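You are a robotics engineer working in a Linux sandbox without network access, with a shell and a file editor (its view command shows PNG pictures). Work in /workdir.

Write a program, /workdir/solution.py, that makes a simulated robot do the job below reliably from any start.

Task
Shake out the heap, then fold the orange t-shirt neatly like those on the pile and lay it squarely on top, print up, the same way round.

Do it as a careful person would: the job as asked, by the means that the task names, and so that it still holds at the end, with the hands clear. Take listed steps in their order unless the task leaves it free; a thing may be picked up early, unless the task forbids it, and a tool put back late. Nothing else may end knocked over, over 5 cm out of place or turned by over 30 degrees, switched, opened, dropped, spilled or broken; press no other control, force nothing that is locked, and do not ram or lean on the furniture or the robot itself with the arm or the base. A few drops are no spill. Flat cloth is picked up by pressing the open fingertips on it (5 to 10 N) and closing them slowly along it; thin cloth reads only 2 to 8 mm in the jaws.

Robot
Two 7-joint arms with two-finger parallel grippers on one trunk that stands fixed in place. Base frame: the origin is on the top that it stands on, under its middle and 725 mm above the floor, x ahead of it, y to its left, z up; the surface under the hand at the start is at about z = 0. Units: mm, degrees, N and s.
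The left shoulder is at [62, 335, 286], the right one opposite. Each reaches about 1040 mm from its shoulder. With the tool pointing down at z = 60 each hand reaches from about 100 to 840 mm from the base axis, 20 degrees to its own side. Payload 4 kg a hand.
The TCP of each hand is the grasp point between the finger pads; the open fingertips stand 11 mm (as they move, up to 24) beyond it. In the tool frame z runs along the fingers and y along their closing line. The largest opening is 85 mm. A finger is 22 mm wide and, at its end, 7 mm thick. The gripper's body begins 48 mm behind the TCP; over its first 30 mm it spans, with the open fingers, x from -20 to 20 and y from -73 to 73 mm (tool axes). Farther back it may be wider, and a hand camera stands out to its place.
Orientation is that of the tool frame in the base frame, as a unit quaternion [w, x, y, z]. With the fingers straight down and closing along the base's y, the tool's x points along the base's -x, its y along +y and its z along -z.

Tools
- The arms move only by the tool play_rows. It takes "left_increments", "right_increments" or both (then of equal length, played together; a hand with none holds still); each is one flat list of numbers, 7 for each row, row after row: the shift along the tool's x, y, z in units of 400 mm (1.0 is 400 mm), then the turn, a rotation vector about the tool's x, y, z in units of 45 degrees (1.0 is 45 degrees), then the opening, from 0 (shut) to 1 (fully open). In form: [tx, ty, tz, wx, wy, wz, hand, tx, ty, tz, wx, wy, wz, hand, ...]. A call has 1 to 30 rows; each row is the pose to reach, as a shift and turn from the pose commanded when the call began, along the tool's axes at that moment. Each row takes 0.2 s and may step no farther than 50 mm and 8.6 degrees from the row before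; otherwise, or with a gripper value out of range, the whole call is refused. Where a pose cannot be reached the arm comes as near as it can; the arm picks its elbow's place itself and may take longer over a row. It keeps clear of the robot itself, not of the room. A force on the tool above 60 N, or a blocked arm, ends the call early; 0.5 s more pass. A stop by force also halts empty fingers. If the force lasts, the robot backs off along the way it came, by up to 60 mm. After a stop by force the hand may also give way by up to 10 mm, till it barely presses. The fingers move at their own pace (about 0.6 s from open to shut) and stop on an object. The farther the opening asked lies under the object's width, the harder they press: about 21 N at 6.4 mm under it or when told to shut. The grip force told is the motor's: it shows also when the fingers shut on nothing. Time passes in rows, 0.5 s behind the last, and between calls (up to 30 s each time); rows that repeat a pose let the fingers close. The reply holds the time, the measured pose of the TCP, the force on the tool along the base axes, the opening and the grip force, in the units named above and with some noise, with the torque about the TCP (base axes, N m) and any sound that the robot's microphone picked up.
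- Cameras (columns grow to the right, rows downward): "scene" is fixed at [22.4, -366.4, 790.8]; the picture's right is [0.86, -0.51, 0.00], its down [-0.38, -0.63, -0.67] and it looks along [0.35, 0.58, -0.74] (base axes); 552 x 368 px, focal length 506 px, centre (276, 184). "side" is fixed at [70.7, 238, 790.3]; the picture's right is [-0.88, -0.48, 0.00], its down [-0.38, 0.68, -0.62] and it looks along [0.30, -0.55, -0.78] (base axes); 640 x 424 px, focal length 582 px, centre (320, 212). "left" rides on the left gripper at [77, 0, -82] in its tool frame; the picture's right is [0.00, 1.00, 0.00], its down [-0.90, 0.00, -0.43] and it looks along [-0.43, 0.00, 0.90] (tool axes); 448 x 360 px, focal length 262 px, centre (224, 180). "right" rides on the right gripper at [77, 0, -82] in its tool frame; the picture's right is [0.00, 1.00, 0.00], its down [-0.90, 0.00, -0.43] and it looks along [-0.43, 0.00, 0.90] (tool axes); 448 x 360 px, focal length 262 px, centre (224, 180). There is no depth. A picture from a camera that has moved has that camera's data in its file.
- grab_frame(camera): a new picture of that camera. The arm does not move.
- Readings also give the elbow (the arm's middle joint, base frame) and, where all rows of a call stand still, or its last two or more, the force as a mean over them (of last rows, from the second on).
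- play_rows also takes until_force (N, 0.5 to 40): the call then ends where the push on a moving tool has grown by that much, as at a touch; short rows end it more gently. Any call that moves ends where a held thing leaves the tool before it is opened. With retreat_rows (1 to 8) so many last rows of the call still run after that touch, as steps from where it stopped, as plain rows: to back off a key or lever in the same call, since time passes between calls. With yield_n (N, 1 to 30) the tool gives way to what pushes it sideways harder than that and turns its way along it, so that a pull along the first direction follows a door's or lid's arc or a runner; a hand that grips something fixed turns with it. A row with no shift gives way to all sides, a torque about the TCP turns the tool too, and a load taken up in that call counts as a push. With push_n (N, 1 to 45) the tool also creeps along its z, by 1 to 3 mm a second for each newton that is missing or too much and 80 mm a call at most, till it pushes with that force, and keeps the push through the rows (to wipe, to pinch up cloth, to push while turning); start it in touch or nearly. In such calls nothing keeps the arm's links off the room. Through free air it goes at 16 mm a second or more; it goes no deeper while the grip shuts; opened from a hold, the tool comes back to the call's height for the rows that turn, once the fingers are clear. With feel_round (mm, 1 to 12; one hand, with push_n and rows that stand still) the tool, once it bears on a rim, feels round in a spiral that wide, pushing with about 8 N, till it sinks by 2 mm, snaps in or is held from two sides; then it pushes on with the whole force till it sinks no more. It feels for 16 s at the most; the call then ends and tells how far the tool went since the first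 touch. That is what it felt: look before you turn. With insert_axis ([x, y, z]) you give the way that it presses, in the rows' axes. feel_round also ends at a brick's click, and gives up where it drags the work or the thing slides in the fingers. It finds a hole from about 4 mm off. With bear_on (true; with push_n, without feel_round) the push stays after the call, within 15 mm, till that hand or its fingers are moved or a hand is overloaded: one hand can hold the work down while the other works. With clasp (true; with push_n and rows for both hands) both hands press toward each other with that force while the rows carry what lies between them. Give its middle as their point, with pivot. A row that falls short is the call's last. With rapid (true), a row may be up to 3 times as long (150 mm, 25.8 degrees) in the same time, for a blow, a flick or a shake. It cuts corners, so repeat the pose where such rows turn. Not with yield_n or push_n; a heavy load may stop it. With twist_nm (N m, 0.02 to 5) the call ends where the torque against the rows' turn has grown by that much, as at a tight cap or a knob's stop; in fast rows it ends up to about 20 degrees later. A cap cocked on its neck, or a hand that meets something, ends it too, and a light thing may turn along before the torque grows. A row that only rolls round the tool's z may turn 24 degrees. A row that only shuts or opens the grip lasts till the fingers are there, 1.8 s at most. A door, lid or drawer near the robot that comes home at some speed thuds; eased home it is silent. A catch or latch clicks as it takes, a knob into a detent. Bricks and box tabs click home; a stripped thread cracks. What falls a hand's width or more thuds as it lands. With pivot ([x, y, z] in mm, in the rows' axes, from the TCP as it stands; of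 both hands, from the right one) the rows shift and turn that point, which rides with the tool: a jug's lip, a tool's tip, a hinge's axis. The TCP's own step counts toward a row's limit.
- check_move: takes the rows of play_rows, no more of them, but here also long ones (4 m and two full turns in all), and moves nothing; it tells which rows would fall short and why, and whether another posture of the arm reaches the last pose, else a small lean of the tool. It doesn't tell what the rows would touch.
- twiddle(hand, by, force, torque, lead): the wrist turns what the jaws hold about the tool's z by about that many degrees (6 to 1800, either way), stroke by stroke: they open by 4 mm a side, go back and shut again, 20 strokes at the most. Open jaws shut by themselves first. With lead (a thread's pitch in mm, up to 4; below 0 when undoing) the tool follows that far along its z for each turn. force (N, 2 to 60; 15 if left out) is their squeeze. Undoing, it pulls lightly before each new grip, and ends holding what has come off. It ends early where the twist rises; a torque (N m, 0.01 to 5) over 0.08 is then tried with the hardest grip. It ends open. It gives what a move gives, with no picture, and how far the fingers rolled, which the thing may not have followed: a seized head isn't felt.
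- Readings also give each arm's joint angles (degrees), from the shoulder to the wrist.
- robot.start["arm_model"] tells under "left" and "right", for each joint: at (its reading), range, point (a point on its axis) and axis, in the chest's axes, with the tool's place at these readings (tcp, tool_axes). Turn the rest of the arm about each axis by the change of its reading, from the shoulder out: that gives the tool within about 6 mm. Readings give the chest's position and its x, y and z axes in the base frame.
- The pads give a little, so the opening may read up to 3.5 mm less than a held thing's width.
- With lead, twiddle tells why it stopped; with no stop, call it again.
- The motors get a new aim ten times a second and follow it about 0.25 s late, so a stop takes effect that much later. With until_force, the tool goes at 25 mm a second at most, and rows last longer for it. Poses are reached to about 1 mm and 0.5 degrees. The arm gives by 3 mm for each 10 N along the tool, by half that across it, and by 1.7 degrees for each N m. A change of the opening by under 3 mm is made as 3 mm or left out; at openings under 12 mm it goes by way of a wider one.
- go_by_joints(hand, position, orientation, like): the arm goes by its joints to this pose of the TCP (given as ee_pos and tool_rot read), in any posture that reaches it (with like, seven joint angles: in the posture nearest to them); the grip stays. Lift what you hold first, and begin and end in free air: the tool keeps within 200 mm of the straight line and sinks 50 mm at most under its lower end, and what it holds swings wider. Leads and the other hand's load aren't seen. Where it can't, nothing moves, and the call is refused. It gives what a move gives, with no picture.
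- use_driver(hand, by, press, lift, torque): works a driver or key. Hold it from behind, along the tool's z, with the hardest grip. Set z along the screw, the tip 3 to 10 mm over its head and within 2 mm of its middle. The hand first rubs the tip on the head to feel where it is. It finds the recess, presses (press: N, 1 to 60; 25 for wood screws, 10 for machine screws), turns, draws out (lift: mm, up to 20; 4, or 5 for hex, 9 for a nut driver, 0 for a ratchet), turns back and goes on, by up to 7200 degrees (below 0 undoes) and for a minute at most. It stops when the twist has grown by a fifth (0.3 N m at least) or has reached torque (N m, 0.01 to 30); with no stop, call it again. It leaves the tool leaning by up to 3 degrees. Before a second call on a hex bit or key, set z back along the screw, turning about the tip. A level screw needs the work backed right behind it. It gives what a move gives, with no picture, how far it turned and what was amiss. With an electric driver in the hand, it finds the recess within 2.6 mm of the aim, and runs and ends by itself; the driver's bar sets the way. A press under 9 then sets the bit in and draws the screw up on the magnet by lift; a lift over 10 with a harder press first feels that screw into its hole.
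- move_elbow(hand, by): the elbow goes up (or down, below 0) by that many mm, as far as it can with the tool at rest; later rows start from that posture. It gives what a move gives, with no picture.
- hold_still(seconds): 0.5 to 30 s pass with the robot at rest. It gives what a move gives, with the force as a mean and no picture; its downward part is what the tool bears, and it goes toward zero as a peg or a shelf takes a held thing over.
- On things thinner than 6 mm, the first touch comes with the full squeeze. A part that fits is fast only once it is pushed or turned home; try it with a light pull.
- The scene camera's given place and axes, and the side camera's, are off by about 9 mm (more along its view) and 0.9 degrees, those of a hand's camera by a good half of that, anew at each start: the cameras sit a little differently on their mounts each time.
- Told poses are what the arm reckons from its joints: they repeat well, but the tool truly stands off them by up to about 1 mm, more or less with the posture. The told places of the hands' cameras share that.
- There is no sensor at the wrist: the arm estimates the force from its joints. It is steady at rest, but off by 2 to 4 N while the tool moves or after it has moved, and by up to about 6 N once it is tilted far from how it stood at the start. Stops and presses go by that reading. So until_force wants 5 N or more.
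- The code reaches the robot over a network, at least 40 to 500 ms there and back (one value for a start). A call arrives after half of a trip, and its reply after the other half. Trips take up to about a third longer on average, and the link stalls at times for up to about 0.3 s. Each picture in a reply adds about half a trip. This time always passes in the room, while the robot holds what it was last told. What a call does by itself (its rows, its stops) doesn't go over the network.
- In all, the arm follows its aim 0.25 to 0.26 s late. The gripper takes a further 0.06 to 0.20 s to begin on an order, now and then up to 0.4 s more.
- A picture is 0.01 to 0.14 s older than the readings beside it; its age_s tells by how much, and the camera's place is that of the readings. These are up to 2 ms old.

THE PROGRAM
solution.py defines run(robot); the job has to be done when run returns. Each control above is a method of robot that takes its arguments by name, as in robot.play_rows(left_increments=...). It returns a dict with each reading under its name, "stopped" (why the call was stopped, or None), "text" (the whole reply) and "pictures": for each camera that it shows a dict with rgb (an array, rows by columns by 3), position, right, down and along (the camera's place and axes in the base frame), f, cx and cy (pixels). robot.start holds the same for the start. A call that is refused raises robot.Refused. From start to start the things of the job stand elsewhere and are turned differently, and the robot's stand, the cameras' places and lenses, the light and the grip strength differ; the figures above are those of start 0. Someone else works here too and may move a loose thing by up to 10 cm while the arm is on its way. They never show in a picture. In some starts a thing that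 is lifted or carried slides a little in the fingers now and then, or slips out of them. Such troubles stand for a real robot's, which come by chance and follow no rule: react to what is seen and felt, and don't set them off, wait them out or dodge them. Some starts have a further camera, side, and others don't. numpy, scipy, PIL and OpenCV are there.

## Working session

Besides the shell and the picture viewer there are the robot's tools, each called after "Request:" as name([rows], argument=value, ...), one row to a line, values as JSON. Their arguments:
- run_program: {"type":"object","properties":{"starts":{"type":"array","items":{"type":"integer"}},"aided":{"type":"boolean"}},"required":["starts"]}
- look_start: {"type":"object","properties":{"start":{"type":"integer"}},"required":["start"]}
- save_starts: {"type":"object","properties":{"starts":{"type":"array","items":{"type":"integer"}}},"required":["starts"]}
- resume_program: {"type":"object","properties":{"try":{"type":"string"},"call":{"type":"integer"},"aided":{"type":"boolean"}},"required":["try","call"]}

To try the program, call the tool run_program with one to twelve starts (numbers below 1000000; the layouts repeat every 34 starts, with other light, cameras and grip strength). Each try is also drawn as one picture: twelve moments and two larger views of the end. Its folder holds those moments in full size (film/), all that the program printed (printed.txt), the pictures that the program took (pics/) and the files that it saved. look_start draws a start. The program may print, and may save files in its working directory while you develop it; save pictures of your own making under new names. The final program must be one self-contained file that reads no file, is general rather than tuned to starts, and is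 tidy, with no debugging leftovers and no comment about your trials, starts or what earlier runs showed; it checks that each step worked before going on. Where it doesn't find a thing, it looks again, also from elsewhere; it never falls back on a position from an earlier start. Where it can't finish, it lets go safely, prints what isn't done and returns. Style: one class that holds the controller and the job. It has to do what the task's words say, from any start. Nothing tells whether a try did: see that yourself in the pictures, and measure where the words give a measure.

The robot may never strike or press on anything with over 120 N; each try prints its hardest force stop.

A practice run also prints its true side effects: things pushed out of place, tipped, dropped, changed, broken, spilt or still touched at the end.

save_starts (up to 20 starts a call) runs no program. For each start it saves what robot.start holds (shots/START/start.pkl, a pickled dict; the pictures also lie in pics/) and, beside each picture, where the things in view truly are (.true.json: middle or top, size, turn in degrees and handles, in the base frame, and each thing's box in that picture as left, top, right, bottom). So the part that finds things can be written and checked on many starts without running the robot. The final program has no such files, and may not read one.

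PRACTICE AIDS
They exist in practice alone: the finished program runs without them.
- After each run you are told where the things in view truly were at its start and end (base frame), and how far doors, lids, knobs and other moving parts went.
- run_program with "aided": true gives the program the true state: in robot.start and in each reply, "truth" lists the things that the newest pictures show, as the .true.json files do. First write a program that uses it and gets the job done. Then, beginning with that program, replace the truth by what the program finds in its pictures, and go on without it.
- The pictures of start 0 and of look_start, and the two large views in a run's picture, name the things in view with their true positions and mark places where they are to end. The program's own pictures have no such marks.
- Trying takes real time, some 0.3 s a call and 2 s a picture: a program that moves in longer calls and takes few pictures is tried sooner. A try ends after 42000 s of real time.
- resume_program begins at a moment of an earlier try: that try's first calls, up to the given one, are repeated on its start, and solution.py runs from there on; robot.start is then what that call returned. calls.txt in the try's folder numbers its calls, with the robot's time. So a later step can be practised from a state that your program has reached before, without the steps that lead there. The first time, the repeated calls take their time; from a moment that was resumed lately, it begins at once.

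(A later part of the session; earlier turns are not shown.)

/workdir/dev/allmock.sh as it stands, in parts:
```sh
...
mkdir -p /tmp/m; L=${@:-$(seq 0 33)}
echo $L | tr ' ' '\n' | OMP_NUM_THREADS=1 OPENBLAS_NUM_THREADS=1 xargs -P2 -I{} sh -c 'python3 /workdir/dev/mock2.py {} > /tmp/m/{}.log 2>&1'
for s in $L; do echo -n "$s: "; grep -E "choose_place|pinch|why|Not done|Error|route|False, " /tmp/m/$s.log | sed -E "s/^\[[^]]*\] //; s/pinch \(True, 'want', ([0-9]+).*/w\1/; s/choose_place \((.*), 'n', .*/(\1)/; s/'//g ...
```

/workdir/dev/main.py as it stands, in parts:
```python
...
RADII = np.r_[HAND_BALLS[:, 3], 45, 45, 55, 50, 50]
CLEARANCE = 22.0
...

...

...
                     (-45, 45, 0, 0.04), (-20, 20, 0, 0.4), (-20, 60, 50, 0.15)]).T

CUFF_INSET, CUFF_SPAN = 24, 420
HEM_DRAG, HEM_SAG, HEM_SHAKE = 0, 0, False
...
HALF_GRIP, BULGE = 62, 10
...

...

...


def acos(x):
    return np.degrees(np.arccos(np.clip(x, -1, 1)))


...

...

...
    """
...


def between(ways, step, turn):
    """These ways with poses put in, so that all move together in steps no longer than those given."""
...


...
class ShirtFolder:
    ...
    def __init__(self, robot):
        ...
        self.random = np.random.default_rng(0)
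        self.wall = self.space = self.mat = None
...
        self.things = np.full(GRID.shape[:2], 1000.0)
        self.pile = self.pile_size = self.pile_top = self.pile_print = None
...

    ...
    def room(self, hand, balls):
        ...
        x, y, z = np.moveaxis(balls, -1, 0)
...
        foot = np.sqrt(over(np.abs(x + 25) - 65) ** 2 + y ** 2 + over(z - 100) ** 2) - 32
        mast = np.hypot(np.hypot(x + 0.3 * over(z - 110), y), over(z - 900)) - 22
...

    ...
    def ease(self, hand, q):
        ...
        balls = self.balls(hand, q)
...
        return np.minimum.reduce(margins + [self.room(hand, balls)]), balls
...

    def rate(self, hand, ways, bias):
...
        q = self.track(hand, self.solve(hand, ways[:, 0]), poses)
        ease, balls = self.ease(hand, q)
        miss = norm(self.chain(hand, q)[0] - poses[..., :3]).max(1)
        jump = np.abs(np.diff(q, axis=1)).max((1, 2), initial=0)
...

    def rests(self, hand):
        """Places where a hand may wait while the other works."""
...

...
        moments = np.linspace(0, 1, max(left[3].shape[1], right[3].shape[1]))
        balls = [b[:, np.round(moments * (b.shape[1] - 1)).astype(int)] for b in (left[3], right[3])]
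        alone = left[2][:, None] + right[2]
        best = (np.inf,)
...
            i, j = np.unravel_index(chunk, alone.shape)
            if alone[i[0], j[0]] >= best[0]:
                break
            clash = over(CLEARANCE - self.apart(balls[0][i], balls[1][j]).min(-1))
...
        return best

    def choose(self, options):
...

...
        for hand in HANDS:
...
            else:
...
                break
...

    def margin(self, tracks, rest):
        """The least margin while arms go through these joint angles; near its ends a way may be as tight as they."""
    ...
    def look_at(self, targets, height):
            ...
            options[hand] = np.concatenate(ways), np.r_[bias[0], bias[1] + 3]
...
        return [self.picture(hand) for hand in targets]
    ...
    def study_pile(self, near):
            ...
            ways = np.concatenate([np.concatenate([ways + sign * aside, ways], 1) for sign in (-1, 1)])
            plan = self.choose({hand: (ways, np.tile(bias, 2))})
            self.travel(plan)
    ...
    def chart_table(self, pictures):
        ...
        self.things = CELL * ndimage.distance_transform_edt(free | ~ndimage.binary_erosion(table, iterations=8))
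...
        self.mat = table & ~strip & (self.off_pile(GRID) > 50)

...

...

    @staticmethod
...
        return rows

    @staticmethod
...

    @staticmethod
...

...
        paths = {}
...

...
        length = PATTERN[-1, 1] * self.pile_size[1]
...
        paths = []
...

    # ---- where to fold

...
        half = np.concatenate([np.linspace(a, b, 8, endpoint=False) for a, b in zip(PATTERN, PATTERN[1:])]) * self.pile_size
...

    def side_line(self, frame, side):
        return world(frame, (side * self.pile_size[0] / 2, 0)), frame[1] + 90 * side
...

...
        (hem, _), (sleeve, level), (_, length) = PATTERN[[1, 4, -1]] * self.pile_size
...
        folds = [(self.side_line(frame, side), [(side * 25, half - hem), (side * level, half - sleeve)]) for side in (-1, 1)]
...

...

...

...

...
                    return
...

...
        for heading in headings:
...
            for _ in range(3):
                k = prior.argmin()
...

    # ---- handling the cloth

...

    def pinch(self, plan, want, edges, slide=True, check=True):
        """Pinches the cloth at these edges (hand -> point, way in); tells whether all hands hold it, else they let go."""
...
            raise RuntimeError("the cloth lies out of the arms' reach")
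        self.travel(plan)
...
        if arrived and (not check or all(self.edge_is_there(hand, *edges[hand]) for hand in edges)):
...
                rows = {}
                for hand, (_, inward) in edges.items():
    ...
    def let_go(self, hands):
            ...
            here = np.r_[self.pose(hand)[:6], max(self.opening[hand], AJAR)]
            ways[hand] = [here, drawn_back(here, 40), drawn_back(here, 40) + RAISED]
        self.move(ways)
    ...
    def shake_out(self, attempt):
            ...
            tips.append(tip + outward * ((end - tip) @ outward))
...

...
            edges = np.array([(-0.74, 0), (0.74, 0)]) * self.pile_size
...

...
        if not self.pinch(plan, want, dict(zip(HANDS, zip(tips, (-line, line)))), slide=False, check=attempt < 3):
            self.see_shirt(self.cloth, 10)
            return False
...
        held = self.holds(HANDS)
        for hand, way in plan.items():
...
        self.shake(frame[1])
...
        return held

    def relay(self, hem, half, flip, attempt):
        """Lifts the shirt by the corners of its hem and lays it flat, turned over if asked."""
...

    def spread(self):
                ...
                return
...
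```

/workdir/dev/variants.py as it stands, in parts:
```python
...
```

```bash
cd /workdir; python3 - <<'E'
import re
s=open('dev/main.py').read()
def sub(a,b,cnt=1):
    global s
    assert s.count(a)>=1,a
    s=s.replace(a,b) if cnt==0 else s.replace(a,b,cnt)
def block(start,end,new):
    global s
    i=s.index(start); j=s.index(end,i); s=s[:i]+new+s[j:]
sub('''CUFF_INSET, CUFF_SPAN = 24, 420''','''# How a hand may stand during a gesture: least, most and best value and the cost of a degree off it, for
# the half turn of the hand, its yaw, and its pitch and lean at the pinch, aloft and at the release.
FOLDING = np.array([(0, 1, 0.5, 0), (-25, 25, 0, 0.15), (-40, 40, 0, 0.05), (-10, 10, 0, 0.3), (-50, 50, 0, 0.02),
                    (-40, 45, 5, 0.02), (-45, 45, 0, 0.05), (-25, 45, 30, 0.08)]).T
HANGING = np.array([(0, 1, 0.5, 0), (-25, 25, 0, 0.15), (-35, 35, 0, 0.06), (-10, 10, 0, 0.3), (-60, 60, 0, 0.03),
                    (-65, 65, 0, 0.02), (-45, 45, 0, 0.04), (-45, 45, 0, 0.03)]).T
CARRYING = np.array([(0, 1, 0.5, 0), (-1, 1, 0, 1), (-20, 20, 0, 0.3), (-8, 8, 0, 0.4), (-25, 25, 0, 0.15),
                     (-45, 45, 0, 0.04), (-20, 20, 0, 0.4), (-60, 20, -50, 0.15)]).T

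CUFF_INSET, CUFF_SPAN = 24, 420''')
sub("INSET, SLEEVE_INSET, FOLD_LIFT, FOLD_LEAN = 22, 22, 0.7, 30","INSET, SLEEVE_INSET, FOLD_LIFT = 22, 22, 0.7")
sub("CARRY_DEPTH, CARRY_LEAN, CARRY_DRAG = 40, 50, 10","CARRY_DEPTH, CARRY_DRAG = 40, 10")
sub('''def acos(x):''','''def dear(want):
    """What a want of margin costs."""
    return want + want ** 2 / 12


def acos(x):''')
sub('''def between(ways''','''def gesture(path, tilts):
    """Ways of a hand, one for each row of tilts, whose fingertips follow a path, with approach and retreat.

    The path's rows are x, y, z, the bearing of the closing line, the stage (0 at the pinch,
    1 aloft, 2 at the release) and the opening.
    """
    closing = unit(path[:, 3])
    blend = over(1 - np.abs(path[:, 4] - np.arange(3)[:, None]))
    ways = np.zeros((len(tilts), len(path), 7))
    ways[..., :3], ways[..., 6] = path[:, :3], path[:, 5]
    ways[..., 3] = path[:, 3] + 90 + 180 * np.round(tilts[:, :1]) + tilts[:, 1:2]
    ways[..., 4:6] = (tilts[:, 2::2] @ blend)[..., None] * left_of(closing) + (tilts[:, 3::2] @ blend)[..., None] * closing
    ways = drawn_back(ways, FINGERTIP)
    before, after = drawn_back(ways[:, :1], 45), drawn_back(ways[:, -1:], 40)
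    after[..., 6] = AJAR
    return np.concatenate([before + RAISED, before, ways, after, after + RAISED], 1)


def between(ways''')
sub("CLEARANCE = 22.0\n","CLEARANCE = 22.0\nRAISED = np.array([0, 0, 70.0, 0, 0, 0, 0])\n")
sub('''        wall = -local(self.wall, balls[..., :2])[..., 1]
        sill = np.hypot(over(wall - 62), over(np.abs(z - 185) - 20))
''','''        along, wall = np.moveaxis(-local(self.wall, balls[..., :2]), -1, 0)
        sill = np.sqrt(over(wall - 62) ** 2 + over(np.abs(z - 185) - 20) ** 2 + over(self.sill - along) ** 2)
''')
sub("        self.wall = self.space = self.mat = None\n","        self.wall = self.space = self.mat = None\n        self.sill = -np.inf\n")
sub("        self.mat = table & ~strip","        self.sill = SILL_FROM_END - np.percentile(corners[:, 0], 99.8)\n        self.mat = table & ~strip")
sub("CLEARANCE = 22.0\n","CLEARANCE = 22.0\nSILL_FROM_END = 680.0\n")
sub("margins = [3 * np.minimum(q - low, high - q).min(-1), 2 * (q[..., 3] - 14), 2 * (np.abs(q[..., 5]) - 8)]",
    "travel = np.minimum(q - low, high - q) * [3, 3, 3, 7, 3, 4, 3]\n        margins = [travel.min(-1), 2 * (q[..., 3] - 12), 14 + np.abs(q[..., 5])]")
block("    def rate(self","    def rests(",'''    def rate(self, hand, ways, bias):
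        """The best of these ways for one arm: their numbers, want of margin, cost and balls."""
        poses = between(ways, 120, 30)
        q = self.track(hand, self.solve(hand, ways[:, 0]), poses)
        ease, balls = self.ease(hand, q)
        miss = norm(self.chain(hand, q)[0] - poses[..., :3]).max(1)
        jump = np.abs(np.diff(q, axis=1)).max((1, 2), initial=0)
        want = np.maximum.reduce([over(CLEARANCE - ease.min(1)), miss - 3, (jump - 55) / 2])
        cost = dear(want) + bias + 0.03 * over(50 - ease.min(1))
        best = np.argsort(cost)[:50]
        return best, want[best], cost[best], balls[best]

''')
block("    def choose(self","    def margin(",'''    def pair(self, left, right):
        """Of two arms' rated ways, the pair that fits best: its cost, want of margin and the ways' numbers."""
        moments = np.linspace(0, 1, max(left[3].shape[1], right[3].shape[1]))
        balls = [b[:, np.round(moments * (b.shape[1] - 1)).astype(int)] for b in (left[3], right[3])]
        alone = left[2][:, None] + right[2]
        best = (np.inf,)
        for chunk in np.array_split(np.argsort(alone, axis=None), alone.size // 60 + 1)[:12]:
            i, j = np.unravel_index(chunk, alone.shape)
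            if alone[i[0], j[0]] >= best[0]:
                break
            clash = over(CLEARANCE - self.apart(balls[0][i], balls[1][j]).min(-1))
            cost = alone[i, j] + dear(clash)
            k = cost.argmin()
            want = max(left[1][i[k]], right[1][j[k]], clash[k])
            best = min(best, (cost[k], want, left[0][i[k]], right[0][j[k]]))
        return best

    def choose(self, options):
        """From (ways, bias) for one hand or both, the ways that fit best together; an idle hand gets a rest."""
        options = {hand: options.get(hand) or self.rests(hand) for hand in HANDS}
        numbers = self.pair(*(self.rate(hand, *options[hand]) for hand in HANDS))[2:]
        return {hand: options[hand][0][k] for hand, k in zip(HANDS, numbers)}

    def fit(self, paths, style, rounds, enough=0):
        """Searches the hands' tilts for these paths (hand -> path): gives the cost, want of margin and ways."""
        least, most, best, weight = style
        tilts, ways, rated = {}, {}, {}
        for hand in HANDS:
            if hand in paths:
                tilts[hand] = best + (self.random.uniform(least, most, (64, 8)) - best) * self.random.uniform(0.3, 1, (64, 1))
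            else:
                ways[hand], bias = self.rests(hand)
                rated[hand] = self.rate(hand, ways[hand], bias)
        for k in range(rounds):
            for hand, path in paths.items():
                ways[hand] = gesture(path, tilts[hand])
                rated[hand] = self.rate(hand, ways[hand], np.abs(tilts[hand] - best) @ weight)
            cost, want, *numbers = self.pair(rated["left"], rated["right"])
            if want < enough or want > 90 - 15 * min(k, 3):
                break
            for hand in paths:
                parents = tilts[hand][np.r_[[numbers[HANDS.index(hand)]] * 40, np.repeat(rated[hand][0][:8], 3)]]
                change = self.random.normal(0, 0.25 * 0.75 ** k, parents.shape) * (self.random.random(parents.shape) < 0.5)
                change[0] = 0
                tilts[hand] = np.clip(parents + change * (most - least), least, most)
        return cost, want, {hand: ways[hand][k] for hand, k in zip(HANDS, numbers)}

    def share(self, paths, style, rough):
        """Gives one or two paths to the hands that do them best: the cost, want of margin, ways and hands."""
        orders = sorted(permutations(HANDS, len(paths)), key=lambda hands: sum(
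            norm(path[:, :2] - self.shoulder[hand][:2]).mean() for hand, path in zip(hands, paths)))
        best = (np.inf,)
        for hands in orders:
            for _ in range(1 if rough else 3):
                found = self.fit(dict(zip(hands, paths)), style, *((4, 2) if rough else (7,)))
                best = min(best, (*found, hands), key=lambda item: item[0])
            if best[1] < 8:
                break
        return best

''')
sub("self.travel(self.choose(options)[0])","self.travel(self.choose(options))")
sub("plan = self.choose({hand: (ways, np.tile(bias, 2))})[0]","plan = self.choose({hand: (ways, np.tile(bias, 2))})")
block("    # ---- gestures: ways","    # ---- where to fold",'''    # ---- the paths of the fingertips

    @staticmethod
    def laid_out(frame, rows):
        """Rows of a path, given in a frame, in the base frame."""
        rows = np.array(rows, float)
        rows[:, :2], rows[:, 3] = world(frame, rows[:, :2]), rows[:, 3] + frame[1]
        return rows

    @staticmethod
    def edge_grip(edge, inset, height=9):
        """The first row of a path that pinches an edge from behind, with the outer finger just off the cloth."""
        return edge[0], edge[1] + inset / 2 - 8, height, 0, 0, inset + 10

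    @staticmethod
    def joined(pick, lay):
        """One path of two, with the least turn between them."""
        lay[:, 3] = pick[-1, 3] + wrap(lay[:, 3] - pick[-1, 3])
        return np.r_[pick, lay]

    def shake_paths(self, tips, inset, frame):
        """Two tips of the cloth (left, right) are lifted and drawn apart; the hem comes down on the frame's origin."""
        heap = (tips.mean(0), bearing(tips[0] - tips[1]) + 90)
        near, far = min(norm(tips[0] - tips[1]) / 2 - inset, CUFF_SPAN / 2), CUFF_SPAN / 2
        paths = {}
        for hand, side in SIDE.items():
            x = side * (norm(tips[0] - tips[1]) / 2 - inset)
            pick = self.laid_out(heap, [(x, 0, 9, 0, 0, 44), (x, 0, 120, 0, 0.4, 0)])
            paths[hand] = self.joined(pick, self.laid_out(frame, [
                (side * near, 70, 400, 0, 1, 0), (side * far, 70, 400, 0, 1, 0), (side * far, -20, 280, 0, 1, 0),
                (side * far, 110, 155, 0, 1.5, 0), (side * far, 265, 10, 0, 2, 0)]))
        return paths

    def relay_paths(self, hem, edges, inset, frame, flip):
        """The hem is lifted at two edges (x, y); the shirt is laid on the frame, its collar first."""
        length = PATTERN[-1, 1] * self.pile_size[1]
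        top, turn = length + HEM_DRAG, 180 * flip
        paths = []
        for edge, side in zip(edges, (1, -1) if flip else (-1, 1)):
            x = side * norm(edges[0] - edges[1]) / 2
            pick = self.laid_out(hem, [self.edge_grip(edge, inset), (edge[0], edge[1] + 50, 130, 0, 0.4, 0)])
            paths.append(self.joined(pick, self.laid_out(frame, [
                (x, top - 25, length + 10, turn, 1, 0), (x, top - 5, length - 25, turn, 1, 0),
                (x, (top + 20) / 2 + HEM_SAG, length / 2 - 10 - HEM_SAG, turn, 1.4, 0), (x, inset, 7, turn, 2, 0)])))
        return paths

    def fold_path(self, line, edge, inset, landing, steps):
        """An edge (x, y) behind a line is carried over it in an arc, to where it is mirrored."""
        reach, u = -edge[1] - inset, np.linspace(0, 1, steps + 1)[1:]
        along = reach * (u - 0.5 - np.cos(np.pi * u) / 2)
        height = 6 + (landing - 6) * u + FOLD_LIFT * reach * over(np.sin(np.pi * u)) ** 0.8
        return self.laid_out(line, [self.edge_grip(edge, inset)] + [(edge[0], y, z, 0, 2 * t, 0) for y, z, t in zip(along, height, u)])

    def carry_path(self, bundle, length, depth):
        """The folded shirt is lifted by its fold and laid on the pile the other side up, its collar first."""
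        hang, end = length - depth, depth - length / 2
        pick = self.laid_out(bundle, [(0, depth / 2 - 12, 12, 0, 0, depth + 18), (0, depth + 0.35 * hang, 0.75 * hang, 0, 0.5, 0),
                                      (0, depth + 0.6 * hang, hang + 85, 0, 1, 0)])
        lay = self.laid_out(self.pile, [
            (0, end + hang + CARRY_DRAG, hang + 45, 180, 1, 0), (0, end + hang + CARRY_DRAG, hang - 5, 180, 1, 0),
            (0, end + 0.5 * hang, 0.62 * hang, 180, 1.5, 0), (0, end + 0.15 * hang, 0.27 * hang, 180, 1.9, 0), (0, end, 16, 180, 2, 0)])
        lay[:, 2] += self.pile_top
        return self.joined(pick, lay)

''')
# the carry closes along the pile's heading turned by 180, so a lean away from the collar is positive
sub("(-60, 20, -50, 0.15)","(-20, 60, 50, 0.15)")
block("    def folding_cost(","    # ---- handling the cloth",'''    def folding_costs(self, frame):
        """Step by step, what it costs the arms to fold a shirt that lies on this frame and to stack it."""
        (hem, _), (sleeve, level), (_, length) = PATTERN[[1, 4, -1]] * self.pile_size
        half, cross = self.pile_size[0] / 2, self.cross_line(frame, length)
        folds = [(self.side_line(frame, side), [(side * 25, half - hem), (side * level, half - sleeve)]) for side in (-1, 1)]
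        folds.append((cross, [(x, local(cross, frame[0])[1]) for x in (-HALF_GRIP, HALF_GRIP)]))
        for line, edges in folds:
            yield dear(self.share([self.fold_path(line, edge, INSET, 15, 2) for edge in edges], FOLDING, True)[1])
        path = self.carry_path(cross, self.pile_size[1], CARRY_DEPTH)
        yield dear(self.fit({self.carrier(self.pile[0]): path}, CARRYING, 3, 2)[1])

    def choose_place(self, headings, outline, costs):
        """The frame on which this outline has room and the arms' costs (a generator for a frame) are least."""
        middle = outline.mean(0)

        def crowding(centres, heading):
            points = centres[:, None] + world((0, heading), outline - middle)
            room = np.minimum(lookup(self.space, points).min(1), -local(self.wall, points)[..., 1].max(1) - 20)
            return dear(over(8 - room) * 0.7) + 0.08 * over(45 - room) + 0.01 * norm(centres - [400, -40])

        def frame_at(centre, heading):
            return centre - world((0, heading), middle), heading

        def attempt(centre, heading):
            limit = tried[min(3, len(tried) - 1)][0] if len(tried) > 3 else np.inf
            total = crowding(centre[None], heading)[0]
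            steps = costs(frame_at(centre, heading))
            while total < limit:
                cost = next(steps, None)
                if cost is None:
                    tried.append((total, centre, heading))
                    tried.sort(key=lambda item: item[0])
                    return
                total += cost

        centres = np.array(list(product(range(160, 660, 15), range(-450, 400, 15))), float)
        seeds, tried = [], []
        for heading in headings:
            prior = crowding(centres, heading)
            for _ in range(3):
                k = prior.argmin()
                seeds.append((prior[k], centres[k], heading))
                prior[norm(centres - centres[k]) < 70] = np.inf
        seeds.sort(key=lambda seed: seed[0])
        for k in range(len(seeds) + 160):
            if k < len(seeds):
                attempt(*seeds[k][1:])
            else:
                _, centre, heading = tried[self.random.integers(4) if k % 2 else 0]
                attempt(centre + self.random.normal(0, 16, 2), heading + self.random.normal(0, 7))
            if tried[0][0] < 3 + 0.06 * k:
                break
        return frame_at(*tried[0][1:])

''')
block("    def pattern(self","    def side_line",'''    def pattern(self):
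        """Points round the flat shirt, in its own frame."""
        half = np.concatenate([np.linspace(a, b, 8, endpoint=False) for a, b in zip(PATTERN, PATTERN[1:])]) * self.pile_size
        return np.r_[half, half * [-1, 1]]

''')
sub("        self.folding_costs = {}\n","")
block("    def pinch(self","                rows = {}",'''    def pinch(self, plan, want, edges, slide=True, check=True):
        """Pinches the cloth at these edges (hand -> point, way in); tells whether all hands hold it, else they let go."""
        if want > CLEARANCE + 5:
            raise RuntimeError("the cloth lies out of the arms' reach")
        self.travel(plan)
        arrived = self.move({hand: plan[hand][1:2] for hand in edges})
        if arrived and (not check or all(self.edge_is_there(hand, *edges[hand]) for hand in edges)):
            if self.move({hand: [drawn_back(plan[hand][2], by) for by in (22, 8, 0)] for hand in edges}):
''')
sub("drawn_back(here, 40) + [0, 0, 80, 0, 0, 0, 0]]","drawn_back(here, 40) + RAISED]")
block("        def laying_cost(frame):","    def relay(self",'''        def costs(frame):
            yield dear(self.fit(self.shake_paths(tips, inset, frame), HANGING, 4, 2)[1])
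            edges = np.array([(-0.74, 0), (0.74, 0)]) * self.pile_size
            yield dear(self.share([path[:2] for path in self.relay_paths(frame, edges, INSET, frame, False)], HANGING, True)[1])

        outline = self.pattern()[self.pattern()[:, 1] < 1.3 * self.pile_size[1]]
        frame = self.choose_place(range(105, 256, 15), outline, costs)
        paths = self.shake_paths(tips, inset, frame)
        _, want, plan = min((self.fit(paths, HANGING, 7) for _ in range(3)), key=lambda item: item[0])
        if not self.pinch(plan, want, dict(zip(HANDS, zip(tips, (-line, line)))), slide=False, check=attempt < 3):
            self.see_shirt(self.cloth, 10)
            return False
        self.move({hand: way[3:5] for hand, way in plan.items()})
        self.move({hand: way[5:6] for hand, way in plan.items()}, step=12, until_force=7)
        held = self.holds(HANDS)
        for hand, way in plan.items():
            way[6:, :2] += self.pose(hand)[:2] - way[5, :2]
        self.shake(frame[1])
        self.lay({hand: way[6:-2] for hand, way in plan.items()})
        self.see_shirt(world(frame, outline))
        return held

''')
sub("        inset = CUFF_INSET + 5 * (attempt % 3)\n","        tips, inset = np.array(tips), CUFF_INSET + 5 * (attempt % 3)\n")
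block("        ahead = (unit(hem[1])","    def spread(",'''
        def costs(frame):
            yield dear(self.share(self.relay_paths(hem, edges, inset, frame, flip), HANGING, True)[1])
            yield from self.folding_costs(frame)

        frame = self.choose_place(hem[1] + 180 * flip + np.arange(-120, 121, 15), self.pattern(), costs)
        _, want, plan, hands = self.share(self.relay_paths(hem, edges, inset, frame, flip), HANGING, False)
        if not self.pinch(plan, want, {hand: (world(hem, edge), unit(hem[1])) for hand, edge in zip(hands, edges)}, check=attempt < 5):
            self.see_shirt(self.cloth)
            return False
        self.move({hand: way[3:5] for hand, way in plan.items()})
        if HEM_SHAKE:
            self.shake(frame[1])
        self.lay({hand: way[5:-2] for hand, way in plan.items()})
        self.see_shirt(world(frame, self.pattern()))
        return True

''')
sub("plan, want, hands = self.plan_fold(line, edges.values(), [insets[k] + 4 * attempt for k in edges], landing)",
    "paths = [self.fold_path(line, edge, insets[k] + 4 * attempt, landing, 6) for k, edge in edges.items()]\n            _, want, plan, hands = self.share(paths, FOLDING, False)")
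sub("self.lay({hand: plan[hand][2:-2] for hand in hands})","self.lay({hand: plan[hand][3:-2] for hand in hands})")
sub("plan, want, hand = self.plan_carry(bundle, high - low, CARRY_DEPTH + 4 * attempt)",
    "_, want, plan, (hand,) = self.share([self.carry_path(bundle, high - low, CARRY_DEPTH + 4 * attempt)], CARRYING, False)")
sub("self.lay({hand: plan[hand][2:-2]})","self.lay({hand: plan[hand][3:-2]})")
open('dev/main.py','w').write(s)
w=open('dev/wrap.py').read()
w=re.sub(r"    spy\('choose_place'.*\n","    spy('choose_place', lambda r, hd, o, c: (R(world(r, o.mean(0))), R(r[1]), 'room', R(lookup(job.space, world(r, o)).min()), R(list(c(r))), 'n', 0))\n",w)
w=w.replace("R(norm(plan[h][1, 4:6]))","R(norm(plan[h][2, 4:6]))")
open('dev/wrap.py','w').write(w)
y=open('dev/why.py').read()
y=y.replace("x,y,z=np.moveaxis(balls,-1,0); wall=-local(job.wall,balls[...,:2])[...,1]","x,y,z=np.moveaxis(balls,-1,0); along,wall=np.moveaxis(-local(job.wall,balls[...,:2]),-1,0)").replace("np.hypot(over(wall-62),over(np.abs(z-185)-20))","np.sqrt(over(wall-62)**2+over(np.abs(z-185)-20)**2+over(job.sill-along)**2)")
y=y.replace("3*np.minimum(q-low,high-q)","np.minimum(q-low,high-q)*[3,3,3,7,3,4,3]").replace("2*(q[...,3:4]-14)","2*(q[...,3:4]-12)").replace("2*(np.abs(q[...,5:6])-8)","14+np.abs(q[...,5:6])").replace("110,25","120,30").replace("jp>46","jp>57")
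y=y[:y.index("if __name__")]
open('dev/why.py','w').write(y)
open('dev/variants.py','w').write('''def extra(job, say, spy, truth, R, T):
    if hasattr(type(job.robot), 'mock'):
        from why import why
        p = job.pinch
        def pinch(plan, want, *a, **k):
            if want > 6: say('why', why(job, plan))
            return p(plan, want, *a, **k)
        job.pinch = pinch
''')
E
sed -i 's/"choose_place|pinch|Not done/"choose_place|pinch|why|Not done/' dev/allmock.sh
cat dev/main.py dev/wrap.py > solution.py; time dev/allmock.sh 4 0 5 10 23 9
```

```text
4: ([400,-45],135,room,95,[0,0]) why apart@0.3=15 w13 ([400,-45],np.int64(31),room,58,[0,0,0,1,0]) w0 w0 w0 w0 w0 [  18 206.9]
0: ([325,30],225,room,48,[0,0]) w0 ([250,-15],np.int64(211),room,22,[1,2,0,148,0]) w0 w0 w0 w0 w0 [  29 192.6]
5: ([400,75],255,room,47,[0,0]) w0 ([490,165],np.int64(359),room,55,[0,0,1,2,6]) w4 why r:foot1@2/11=-37 r:mast6@2/11=-37 Not done: the shirt isnt neatly on the pile,because the cloth lies out of the arms reach [  11  98.6]
10: ([325,30],210,room,46,[1,0]) w0 ([280,0],np.int64(285),room,41,[2,0,9,1,0]) w0 w0 w0 w0 w0 [  13 197.9]
23: ([186,-7],189,room,52,[0,2]) w0 ([171,-144],254,room,-17,[4,26,0,7,37]) w0 R[r,l,r],20 why l:sill5@2/11=15 l:wrist0@8/11=15 w7 w0 w3 why r:baser0@5/12=11 r:miss16 w11 [ 276 238.7]
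9: ([340,-90],135,room,57,[2,0]) w0 ([340,-60],np.int64(46),room,47,[5,0,0,0,0]) why apart@0.0=15 R[r,l,r],19 w7 w0 w0 R[l,l,r],21 why l:foot4@1/11=2 l:mast12@5/11=5 l:baser0@5/11=2 l:wrist0@2/11=17 l:miss12 w20 R[l,r,l],17 why r:baser6@2/12=-46 r:joint6@6/12=-149 r:wrist0@2/12=20 r:miss18 Not done: the shirt isnt neatly on the pile,because the cloth lies out of the arms reach [  17 209.2]
real	5m7.875s
user	6m2.671s
sys	0m1.292s
```

```bash
cd /workdir; cat > dev/ed.py <<'E'
class Ed:
    def __init__(s,f='/workdir/dev/main.py'): s.f=f; s.s=open(f).read()
    def sub(s,a,b,all=False):
        assert a in s.s,a
        assert all or s.s.count(a)==1,('many',a)
        s.s=s.s.replace(a,b)
    def block(s,start,end,new):
        i=s.s.index(start); j=s.s.index(end,i); s.s=s.s[:i]+new+s.s[j:]
    def save(s): open(s.f,'w').write(s.s)
E
python3 - <<'E'
import sys; sys.path.insert(0,'dev')
from ed import Ed
e=Ed()
e.block("    def share(self","    def margin(",'''    def share(self, paths, style, rough=False):
        """Gives one or two paths to the hands that do them best: the cost, want of margin, ways and hands."""
        orders = sorted(permutations(HANDS, len(paths)), key=lambda hands: sum(
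            norm(path[:, :2] - self.shoulder[hand][:2]).mean() for hand, path in zip(hands, paths)))
        best = (np.inf,)
        for k, hands in enumerate(orders * (1 if rough else 12)):
            found = self.fit(dict(zip(hands, paths)), style, *((4, 2) if rough else (8,)))
            best = min(best, (*found, hands), key=lambda item: item[0])
            if best[1] < (8 if rough else k - 3):
                break
        return best

''')
e.sub("if want < enough or want > 90 - 15 * min(k, 3):","if want < enough or want > 110 - 20 * min(k, 3):")
e.sub("    def shake_paths(self, tips, inset, frame):","    def shake_paths(self, tips, inset, frame):")
e.sub("""        paths = {}
        for hand, side in SIDE.items():
""","""        paths = []
        for side in (1, -1):
""")
e.sub("paths[hand] = self.joined(pick, self.laid_out(frame, [","paths.append(self.joined(pick, self.laid_out(frame, [")
e.sub("(side * far, 265, 10, 0, 2, 0)]))","(side * far, 265, 10, 0, 2, 0)])))")
e.sub("yield dear(self.fit(self.shake_paths(tips, inset, frame), HANGING, 4, 2)[1])","yield dear(self.share(self.shake_paths(tips, inset, frame), HANGING, True)[1])")
e.sub("""        paths = self.shake_paths(tips, inset, frame)
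        _, want, plan = min((self.fit(paths, HANGING, 7) for _ in range(3)), key=lambda item: item[0])
        if not self.pinch(plan, want, dict(zip(HANDS, zip""","""        _, want, plan, hands = self.share(self.shake_paths(tips, inset, frame), HANGING)
        if not self.pinch(plan, want, dict(zip(hands, zip""")
e.sub("HANGING, False)","HANGING)"); e.sub("FOLDING, False)","FOLDING)"); e.sub("CARRYING, False)","CARRYING)")
e.sub("""        lay[:, 2] += self.pile_top
        return self.joined(pick, lay)
""","""        lay[:, 2] += self.pile_top
        path = self.joined(pick, lay)
        shoulder = self.shoulder[self.carrier(self.pile[0])][:2]
        via = path[2:4].mean(0)
        via[:2] = shoulder + unit(bearing(via[:2] - shoulder)) * max(norm(via[:2] - shoulder), 250)
        return np.insert(path, 3, via, 0)
""")
e.sub("yield dear(self.fit({self.carrier(self.pile[0]): path}, CARRYING, 3, 2)[1])","yield dear(self.fit({self.carrier(self.pile[0]): path}, CARRYING, 4, 2)[1])")
e.save()
m=Ed('dev/mock2.py')
m.sub("        for h in HANDS:\n            if w0[h]>1","        if len(s.held)==2 and now['left'][2]>300: s.high=(now['left']+now['right'])[:2]/2\n        for h in HANDS:\n            if w0[h]>1")
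m.sub("mid=(rel['left']+rel['right'])/2\n","mid=(rel['left']+rel['right'])/2\n                if (U(hd)@(s.high-mid)>0)!=(s.stage==2): hd+=180\n")
m.save()
v=open('dev/variants.py').read()+'''    elif globals().get('STOP'):
        def pinch(plan, want, edges, **k):
            job.travel(plan); job.move({h: plan[h][1:2] for h in edges})
            say('pre', R(want), R({h: e[0] for h, e in edges.items()}), [job.edge_is_there(h, *edges[h]) for h in edges], T()); raise RuntimeError('stop')
        job.pinch = pinch
VARIANTS['all'] = dict(STOP=True)
'''
open('dev/variants.py','w').write(v)
E
cat dev/main.py dev/wrap.py > solution.py; time dev/allmock.sh 5 9
```

```text
5: ([400,75],255,room,47,[0,0]) w0 ([460,135],np.int64(344),room,50,[0,1,1,0,0]) R[r,r,l],18 w0 w0 w0 w0 w0 [  16 209.9]
9: ([340,-90],150,room,52,[0,0]) w0 ([340,-60],np.int64(45),room,45,[4,0,0,0,2]) w0 R[r,l,l,r],24 w0 w0 w0 w1 [  21 217.0]
real	0m21.736s
user	0m37.865s
sys	0m0.542s
```

Request:
run_program(starts=[21,23,5,7,32,8,9,14,0,3,10,19], aided=true)

```text
start 21: the program ran to its end; ended at 57 s after 23 calls; force stops 0; side effects: none; picture: runs/008_start21/film.png
truly, at the start (base frame, mm): orange t-shirt middle [281.0, -370.0, 32.0], its own corners (two of the hem, then the upper outer ends) [[205.0, -392.0, 1.0], [274.0, -368.0, 1.0], [351.0, -456.0, 1.0], [211.0, -307.0, 1.0]], the middle of its top edge [368.0, -374.0, 5.0], 21% lying open; checked duster middle [215.0, -627.0, 21.0], its own corners [[192.0, -643.0, 1.0], [242.0, -540.0, 1.0], [242.0, -586.0, 44.0], [130.0, -737.0, 1.0]], 21% lying open
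truly, at the end (base frame, mm): orange t-shirt middle [281.0, -370.0, 32.0], its own corners (two of the hem, then the upper outer ends) [[205.0, -392.0, 1.0], [274.0, -368.0, 1.0], [351.0, -456.0, 1.0], [211.0, -307.0, 1.0]], the middle of its top edge [368.0, -374.0, 5.0], 21% lying open; checked duster middle [215.0, -627.0, 21.0], its own corners [[192.0, -643.0, 1.0], [242.0, -540.0, 1.0], [242.0, -586.0, 44.0], [130.0, -737.0, 1.0]], 21% lying open
Not done: the shirt isn't neatly on the pile, because stop

start 23: the program ran to its end; ended at 55 s after 21 calls; force stops 0; side effects: none; picture: runs/008_start23/film.png
truly, at the start (base frame, mm): orange t-shirt middle [182.0, -216.0, 32.0], its own corners (two of the hem, then the upper outer ends) [[106.0, -241.0, 1.0], [174.0, -214.0, 1.0], [255.0, -299.0, 1.0], [109.0, -156.0, 1.0]], the middle of its top edge [268.0, -217.0, 5.0], 20% lying open; checked duster middle [165.0, -527.0, 21.0], its own corners [[142.0, -543.0, 1.0], [192.0, -440.0, 1.0], [191.0, -486.0, 44.0], [80.0, -637.0, 1.0]], 21% lying open
truly, at the end (base frame, mm): orange t-shirt middle [182.0, -216.0, 32.0], its own corners (two of the hem, then the upper outer ends) [[106.0, -241.0, 1.0], [174.0, -214.0, 1.0], [255.0, -299.0, 1.0], [109.0, -156.0, 1.0]], the middle of its top edge [268.0, -217.0, 5.0], 20% lying open; checked duster middle [165.0, -527.0, 21.0], its own corners [[142.0, -543.0, 1.0], [192.0, -440.0, 1.0], [191.0, -486.0, 44.0], [80.0, -637.0, 1.0]], 21% lying open; folded orange t-shirt middle [-69.0, -522.0, 16.0], turned -92.0 degrees; shirt board middle [-70.0, -524.0, 3.0], turned -91.0 degrees; folded orange t-shirt middle [-75.0, -529.0, 37.0], turned -89.0 degrees
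Not done: the shirt isn't neatly on the pile, because stop

start 5: the program ran to its end; ended at 42 s after 19 calls; force stops 0; side effects: none; picture: runs/008_start5/film.png
truly, at the start (base frame, mm): orange t-shirt middle [463.0, 46.0, 32.0], its own corners (two of the hem, then the upper outer ends) [[388.0, 71.0, 1.0], [458.0, 52.0, 1.0], [472.0, -64.0, 1.0], [441.0, 138.0, 1.0]], the middle of its top edge [533.0, -6.0, 5.0], 20% lying open; checked duster middle [465.0, -227.0, 21.0], its own corners [[442.0, -243.0, 1.0], [492.0, -140.0, 1.0], [491.0, -186.0, 44.0], [379.0, -337.0, 1.0]], 21% lying open; folded orange t-shirt middle [222.0, -163.0, 37.0], turned -92.0 degrees; folded orange t-shirt middle [228.0, -157.0, 16.0], turned -95.0 degrees; shirt board middle [227.0, -159.0, 3.0], turned -93.0 degrees
truly, at the end (base frame, mm): orange t-shirt middle [463.0, 46.0, 32.0], its own corners (two of the hem, then the upper outer ends) [[388.0, 71.0, 1.0], [458.0, 52.0, 1.0], [472.0, -64.0, 1.0], [441.0, 138.0, 1.0]], the middle of its top edge [533.0, -6.0, 5.0], 20% lying open; checked duster middle [465.0, -227.0, 21.0], its own corners [[442.0, -243.0, 1.0], [492.0, -140.0, 1.0], [491.0, -186.0, 44.0], [379.0, -337.0, 1.0]], 21% lying open; folded orange t-shirt middle [228.0, -157.0, 16.0], turned -95.0 degrees; folded orange t-shirt middle [222.0, -163.0, 37.0], turned -92.0 degrees; shirt board middle [227.0, -159.0, 3.0], turned -93.0 degrees
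Not done: the shirt isn't neatly on the pile, because stop

start 7: the program ran to its end; ended at 38 s after 18 calls; force stops 0; side effects: none; picture: runs/008_start7/film.png
truly, at the start (base frame, mm): orange t-shirt middle [490.0, 60.0, 32.0], its own corners (two of the hem, then the upper outer ends) [[419.0, 24.0, 1.0], [482.0, 60.0, 1.0], [575.0, -11.0, 1.0], [409.0, 108.0, 1.0]], the middle of its top edge [576.0, 73.0, 5.0], 20% lying open; checked duster middle [465.0, -227.0, 21.0], its own corners [[441.0, -243.0, 1.0], [492.0, -140.0, 1.0], [491.0, -186.0, 44.0], [379.0, -337.0, 1.0]], 21% lying open; folded orange t-shirt middle [219.0, -165.0, 37.0], turned -87.0 degrees; folded orange t-shirt middle [224.0, -158.0, 16.0], turned -90.0 degrees; shirt board middle [224.0, -160.0, 3.0], turned -88.0 degrees
truly, at the end (base frame, mm): orange t-shirt middle [490.0, 60.0, 32.0], its own corners (two of the hem, then the upper outer ends) [[419.0, 24.0, 1.0], [482.0, 60.0, 1.0], [575.0, -11.0, 1.0], [409.0, 108.0, 1.0]], the middle of its top edge [576.0, 73.0, 5.0], 20% lying open; checked duster middle [465.0, -227.0, 21.0], its own corners [[441.0, -243.0, 1.0], [492.0, -140.0, 1.0], [491.0, -186.0, 44.0], [379.0, -337.0, 1.0]], 21% lying open; folded orange t-shirt middle [224.0, -158.0, 16.0], turned -90.0 degrees; shirt board middle [224.0, -160.0, 3.0], turned -88.0 degrees; folded orange t-shirt middle [219.0, -165.0, 37.0], turned -87.0 degrees
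Not done: the shirt isn't neatly on the pile, because stop

start 32: the program ran to its end; ended at 39 s after 20 calls; force stops 0; side effects: none; picture: runs/008_start32/film.png
truly, at the start (base frame, mm): orange t-shirt middle [263.0, 31.0, 32.0], its own corners (two of the hem, then the upper outer ends) [[229.0, -40.0, 1.0], [257.0, 27.0, 1.0], [374.0, 27.0, 1.0], [170.0, 20.0, 1.0]], the middle of its top edge [324.0, 94.0, 5.0], 21% lying open; checked duster middle [489.0, -186.0, 21.0], its own corners [[484.0, -213.0, 1.0], [447.0, -105.0, 1.0], [479.0, -138.0, 44.0], [506.0, -323.0, 1.0]], 21% lying open; folded orange t-shirt middle [349.0, -381.0, 37.0], turned -41.0 degrees; folded orange t-shirt middle [348.0, -373.0, 16.0], turned -43.0 degrees; shirt board middle [349.0, -374.0, 3.0], turned -42.0 degrees
truly, at the end (base frame, mm): orange t-shirt middle [263.0, 31.0, 32.0], its own corners (two of the hem, then the upper outer ends) [[229.0, -40.0, 1.0], [257.0, 27.0, 1.0], [374.0, 27.0, 1.0], [170.0, 20.0, 1.0]], the middle of its top edge [324.0, 94.0, 5.0], 21% lying open; checked duster middle [489.0, -186.0, 21.0], its own corners [[484.0, -213.0, 1.0], [447.0, -105.0, 1.0], [479.0, -138.0, 44.0], [506.0, -323.0, 1.0]], 21% lying open; folded orange t-shirt middle [348.0, -373.0, 16.0], turned -43.0 degrees; shirt board middle [349.0, -374.0, 3.0], turned -42.0 degrees; folded orange t-shirt middle [349.0, -381.0, 37.0], turned -41.0 degrees
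Not done: the shirt isn't neatly on the pile, because stop

start 8: the program ran to its end; ended at 29 s after 18 calls; force stops 0; side effects: none; picture: runs/008_start8/film.png
truly, at the start (base frame, mm): orange t-shirt middle [366.0, -97.0, 32.0], its own corners (two of the hem, then the upper outer ends) [[304.0, -145.0, 1.0], [359.0, -98.0, 1.0], [463.0, -150.0, 1.0], [277.0, -65.0, 1.0]], the middle of its top edge [448.0, -68.0, 5.0], 21% lying open; folded orange t-shirt middle [381.0, -508.0, 37.0], turned -33.0 degrees; folded orange t-shirt middle [379.0, -500.0, 16.0], turned -36.0 degrees; shirt board middle [380.0, -501.0, 3.0], turned -34.0 degrees; checked duster middle [560.0, -327.0, 21.0], its own corners [[555.0, -355.0, 1.0], [518.0, -246.0, 1.0], [550.0, -279.0, 44.0], [577.0, -465.0, 1.0]], 21% lying open
truly, at the end (base frame, mm): orange t-shirt middle [366.0, -97.0, 32.0], its own corners (two of the hem, then the upper outer ends) [[304.0, -145.0, 1.0], [359.0, -98.0, 1.0], [463.0, -150.0, 1.0], [277.0, -65.0, 1.0]], the middle of its top edge [448.0, -68.0, 5.0], 21% lying open; checked duster middle [560.0, -327.0, 21.0], its own corners [[555.0, -355.0, 1.0], [518.0, -246.0, 1.0], [550.0, -279.0, 44.0], [577.0, -465.0, 1.0]], 21% lying open; folded orange t-shirt middle [379.0, -500.0, 16.0], turned -36.0 degrees; shirt board middle [380.0, -501.0, 3.0], turned -34.0 degrees; folded orange t-shirt middle [381.0, -508.0, 37.0], turned -33.0 degrees
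Not done: the shirt isn't neatly on the pile, because stop

start 9: the program ran to its end; ended at 23 s after 21 calls; force stops 0; side effects: none; picture: runs/008_start9/film.png
truly, at the start (base frame, mm): orange t-shirt middle [382.0, -112.0, 32.0], its own corners (two of the hem, then the upper outer ends) [[355.0, -186.0, 1.0], [376.0, -116.0, 1.0], [492.0, -105.0, 1.0], [290.0, -132.0, 1.0]], the middle of its top edge [436.0, -44.0, 5.0], 20% lying open; checked duster middle [560.0, -327.0, 21.0], its own corners [[555.0, -355.0, 1.0], [518.0, -246.0, 1.0], [550.0, -279.0, 44.0], [577.0, -465.0, 1.0]], 21% lying open; folded orange t-shirt middle [325.0, -566.0, 37.0], turned -66.0 degrees; folded orange t-shirt middle [328.0, -558.0, 16.0], turned -69.0 degrees; shirt board middle [328.0, -560.0, 3.0], turned -68.0 degrees
truly, at the end (base frame, mm): orange t-shirt middle [382.0, -112.0, 32.0], its own corners (two of the hem, then the upper outer ends) [[355.0, -186.0, 1.0], [376.0, -116.0, 1.0], [492.0, -105.0, 1.0], [290.0, -132.0, 1.0]], the middle of its top edge [436.0, -44.0, 5.0], 20% lying open; folded orange t-shirt middle [325.0, -566.0, 37.0], turned -66.0 degrees; folded orange t-shirt middle [328.0, -558.0, 16.0], turned -69.0 degrees; shirt board middle [328.0, -560.0, 3.0], turned -68.0 degrees
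Not done: the shirt isn't neatly on the pile, because the pile can't be made out

start 14: the program ran to its end; ended at 35 s after 19 calls; force stops 0; side effects: none; picture: runs/008_start14/film.png
truly, at the start (base frame, mm): orange t-shirt middle [380.0, -4.0, 32.0], its own corners (two of the hem, then the upper outer ends) [[329.0, -65.0, 1.0], [373.0, -7.0, 1.0], [486.0, -36.0, 1.0], [286.0, 8.0, 1.0]], the middle of its top edge [454.0, 41.0, 5.0], 21% lying open; folded orange t-shirt middle [312.0, -442.0, 37.0], turned -37.0 degrees; folded orange t-shirt middle [311.0, -434.0, 16.0], turned -39.0 degrees; shirt board middle [312.0, -435.0, 3.0], turned -38.0 degrees; checked duster middle [560.0, -256.0, 21.0], its own corners [[555.0, -284.0, 1.0], [518.0, -175.0, 1.0], [550.0, -208.0, 44.0], [577.0, -394.0, 1.0]], 21% lying open
truly, at the end (base frame, mm): orange t-shirt middle [380.0, -4.0, 32.0], its own corners (two of the hem, then the upper outer ends) [[329.0, -65.0, 1.0], [373.0, -7.0, 1.0], [486.0, -36.0, 1.0], [286.0, 8.0, 1.0]], the middle of its top edge [454.0, 41.0, 5.0], 21% lying open; checked duster middle [560.0, -256.0, 21.0], its own corners [[555.0, -284.0, 1.0], [518.0, -175.0, 1.0], [550.0, -208.0, 44.0], [577.0, -394.0, 1.0]], 21% lying open; folded orange t-shirt middle [311.0, -434.0, 16.0], turned -39.0 degrees; shirt board middle [312.0, -435.0, 3.0], turned -38.0 degrees; folded orange t-shirt middle [312.0, -442.0, 37.0], turned -37.0 degrees
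Not done: the shirt isn't neatly on the pile, because stop

start 0: the program ran to its end; ended at 36 s after 20 calls; force stops 0; side effects: none; picture: runs/008_start0/film.png
truly, at the start (base frame, mm): orange t-shirt middle [312.0, 15.0, 32.0], its own corners (two of the hem, then the upper outer ends) [[269.0, -52.0, 1.0], [306.0, 12.0, 1.0], [421.0, -4.0, 1.0], [218.0, 16.0, 1.0]], the middle of its top edge [380.0, 69.0, 5.0], 21% lying open; folded orange t-shirt middle [345.0, -415.0, 37.0], turned -29.0 degrees; checked duster middle [525.0, -221.0, 21.0], its own corners [[520.0, -249.0, 1.0], [482.0, -140.0, 1.0], [514.0, -173.0, 44.0], [542.0, -359.0, 1.0]], 21% lying open; folded orange t-shirt middle [342.0, -407.0, 16.0], turned -31.0 degrees; shirt board middle [344.0, -408.0, 3.0], turned -30.0 degrees
truly, at the end (base frame, mm): orange t-shirt middle [312.0, 15.0, 32.0], its own corners (two of the hem, then the upper outer ends) [[269.0, -52.0, 1.0], [306.0, 12.0, 1.0], [421.0, -4.0, 1.0], [218.0, 16.0, 1.0]], the middle of its top edge [380.0, 69.0, 5.0], 21% lying open; checked duster middle [525.0, -221.0, 21.0], its own corners [[520.0, -249.0, 1.0], [482.0, -140.0, 1.0], [514.0, -173.0, 44.0], [542.0, -359.0, 1.0]], 21% lying open; folded orange t-shirt middle [342.0, -407.0, 16.0], turned -31.0 degrees; shirt board middle [344.0, -408.0, 3.0], turned -30.0 degrees; folded orange t-shirt middle [345.0, -415.0, 37.0], turned -29.0 degrees
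Not done: the shirt isn't neatly on the pile, because stop

start 3: the program ran to its end; ended at 38 s after 20 calls; force stops 0; side effects: none; picture: runs/008_start3/film.png
truly, at the start (base frame, mm): orange t-shirt middle [412.0, -300.0, 32.0], its own corners (two of the hem, then the upper outer ends) [[333.0, -293.0, 1.0], [406.0, -296.0, 1.0], [447.0, -405.0, 1.0], [369.0, -216.0, 1.0]], the middle of its top edge [492.0, -335.0, 5.0], 20% lying open; checked duster middle [415.0, -577.0, 21.0], its own corners [[391.0, -593.0, 1.0], [442.0, -490.0, 1.0], [441.0, -536.0, 44.0], [329.0, -687.0, 1.0]], 21% lying open; folded orange t-shirt middle [109.0, -512.0, 37.0], turned -92.0 degrees; folded orange t-shirt middle [115.0, -506.0, 16.0], turned -95.0 degrees
truly, at the end (base frame, mm): orange t-shirt middle [412.0, -300.0, 32.0], its own corners (two of the hem, then the upper outer ends) [[333.0, -293.0, 1.0], [406.0, -296.0, 1.0], [447.0, -405.0, 1.0], [369.0, -216.0, 1.0]], the middle of its top edge [492.0, -335.0, 5.0], 20% lying open; checked duster middle [415.0, -577.0, 21.0], its own corners [[391.0, -593.0, 1.0], [442.0, -490.0, 1.0], [441.0, -536.0, 44.0], [329.0, -687.0, 1.0]], 21% lying open; folded orange t-shirt middle [115.0, -506.0, 16.0], turned -95.0 degrees; shirt board middle [115.0, -508.0, 3.0], turned -94.0 degrees; folded orange t-shirt middle [109.0, -512.0, 37.0], turned -92.0 degrees
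Not done: the shirt isn't neatly on the pile, because stop

start 10: the program ran to its end; ended at 38 s after 20 calls; force stops 0; side effects: none; picture: runs/008_start10/film.png
truly, at the start (base frame, mm): orange t-shirt middle [396.0, 70.0, 32.0], its own corners (two of the hem, then the upper outer ends) [[351.0, 5.0, 1.0], [389.0, 67.0, 1.0], [504.0, 49.0, 1.0], [302.0, 74.0, 1.0]], the middle of its top edge [466.0, 122.0, 5.0], 20% lying open; checked duster middle [560.0, -186.0, 21.0], its own corners [[555.0, -213.0, 1.0], [518.0, -105.0, 1.0], [550.0, -138.0, 44.0], [577.0, -323.0, 1.0]], 21% lying open; folded orange t-shirt middle [397.0, -362.0, 37.0], turned -42.0 degrees; folded orange t-shirt middle [396.0, -354.0, 16.0], turned -44.0 degrees; shirt board middle [397.0, -355.0, 3.0], turned -43.0 degrees
truly, at the end (base frame, mm): orange t-shirt middle [396.0, 70.0, 32.0], its own corners (two of the hem, then the upper outer ends) [[351.0, 5.0, 1.0], [389.0, 67.0, 1.0], [504.0, 49.0, 1.0], [302.0, 74.0, 1.0]], the middle of its top edge [466.0, 122.0, 5.0], 20% lying open; checked duster middle [560.0, -186.0, 21.0], its own corners [[555.0, -213.0, 1.0], [518.0, -105.0, 1.0], [550.0, -138.0, 44.0], [577.0, -323.0, 1.0]], 21% lying open; folded orange t-shirt middle [396.0, -354.0, 16.0], turned -44.0 degrees; shirt board middle [397.0, -355.0, 3.0], turned -43.0 degrees; folded orange t-shirt middle [397.0, -362.0, 37.0], turned -42.0 degrees
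Not done: the shirt isn't neatly on the pile, because stop

start 19: the program ran to its end; ended at 49 s after 22 calls; force stops 0; side effects: none; picture: runs/008_start19/film.png
truly, at the start (base frame, mm): orange t-shirt middle [340.0, -31.0, 32.0], its own corners (two of the hem, then the upper outer ends) [[297.0, -97.0, 1.0], [333.0, -34.0, 1.0], [449.0, -50.0, 1.0], [246.0, -29.0, 1.0]], the middle of its top edge [408.0, 23.0, 5.0], 21% lying open; folded orange t-shirt middle [301.0, -414.0, 37.0], turned -50.0 degrees; checked duster middle [560.0, -256.0, 21.0], its own corners [[555.0, -284.0, 1.0], [518.0, -175.0, 1.0], [550.0, -208.0, 44.0], [577.0, -394.0, 1.0]], 21% lying open; folded orange t-shirt middle [301.0, -405.0, 16.0], turned -53.0 degrees; shirt board middle [302.0, -407.0, 3.0], turned -51.0 degrees
truly, at the end (base frame, mm): orange t-shirt middle [340.0, -31.0, 32.0], its own corners (two of the hem, then the upper outer ends) [[297.0, -97.0, 1.0], [333.0, -34.0, 1.0], [449.0, -50.0, 1.0], [246.0, -29.0, 1.0]], the middle of its top edge [408.0, 23.0, 5.0], 21% lying open; checked duster middle [560.0, -256.0, 21.0], its own corners [[555.0, -284.0, 1.0], [518.0, -175.0, 1.0], [550.0, -208.0, 44.0], [577.0, -394.0, 1.0]], 21% lying open; shirt board middle [302.0, -407.0, 3.0], turned -51.0 degrees; folded orange t-shirt middle [301.0, -414.0, 37.0], turned -50.0 degrees
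Not done: the shirt isn't neatly on the pile, because stop
```

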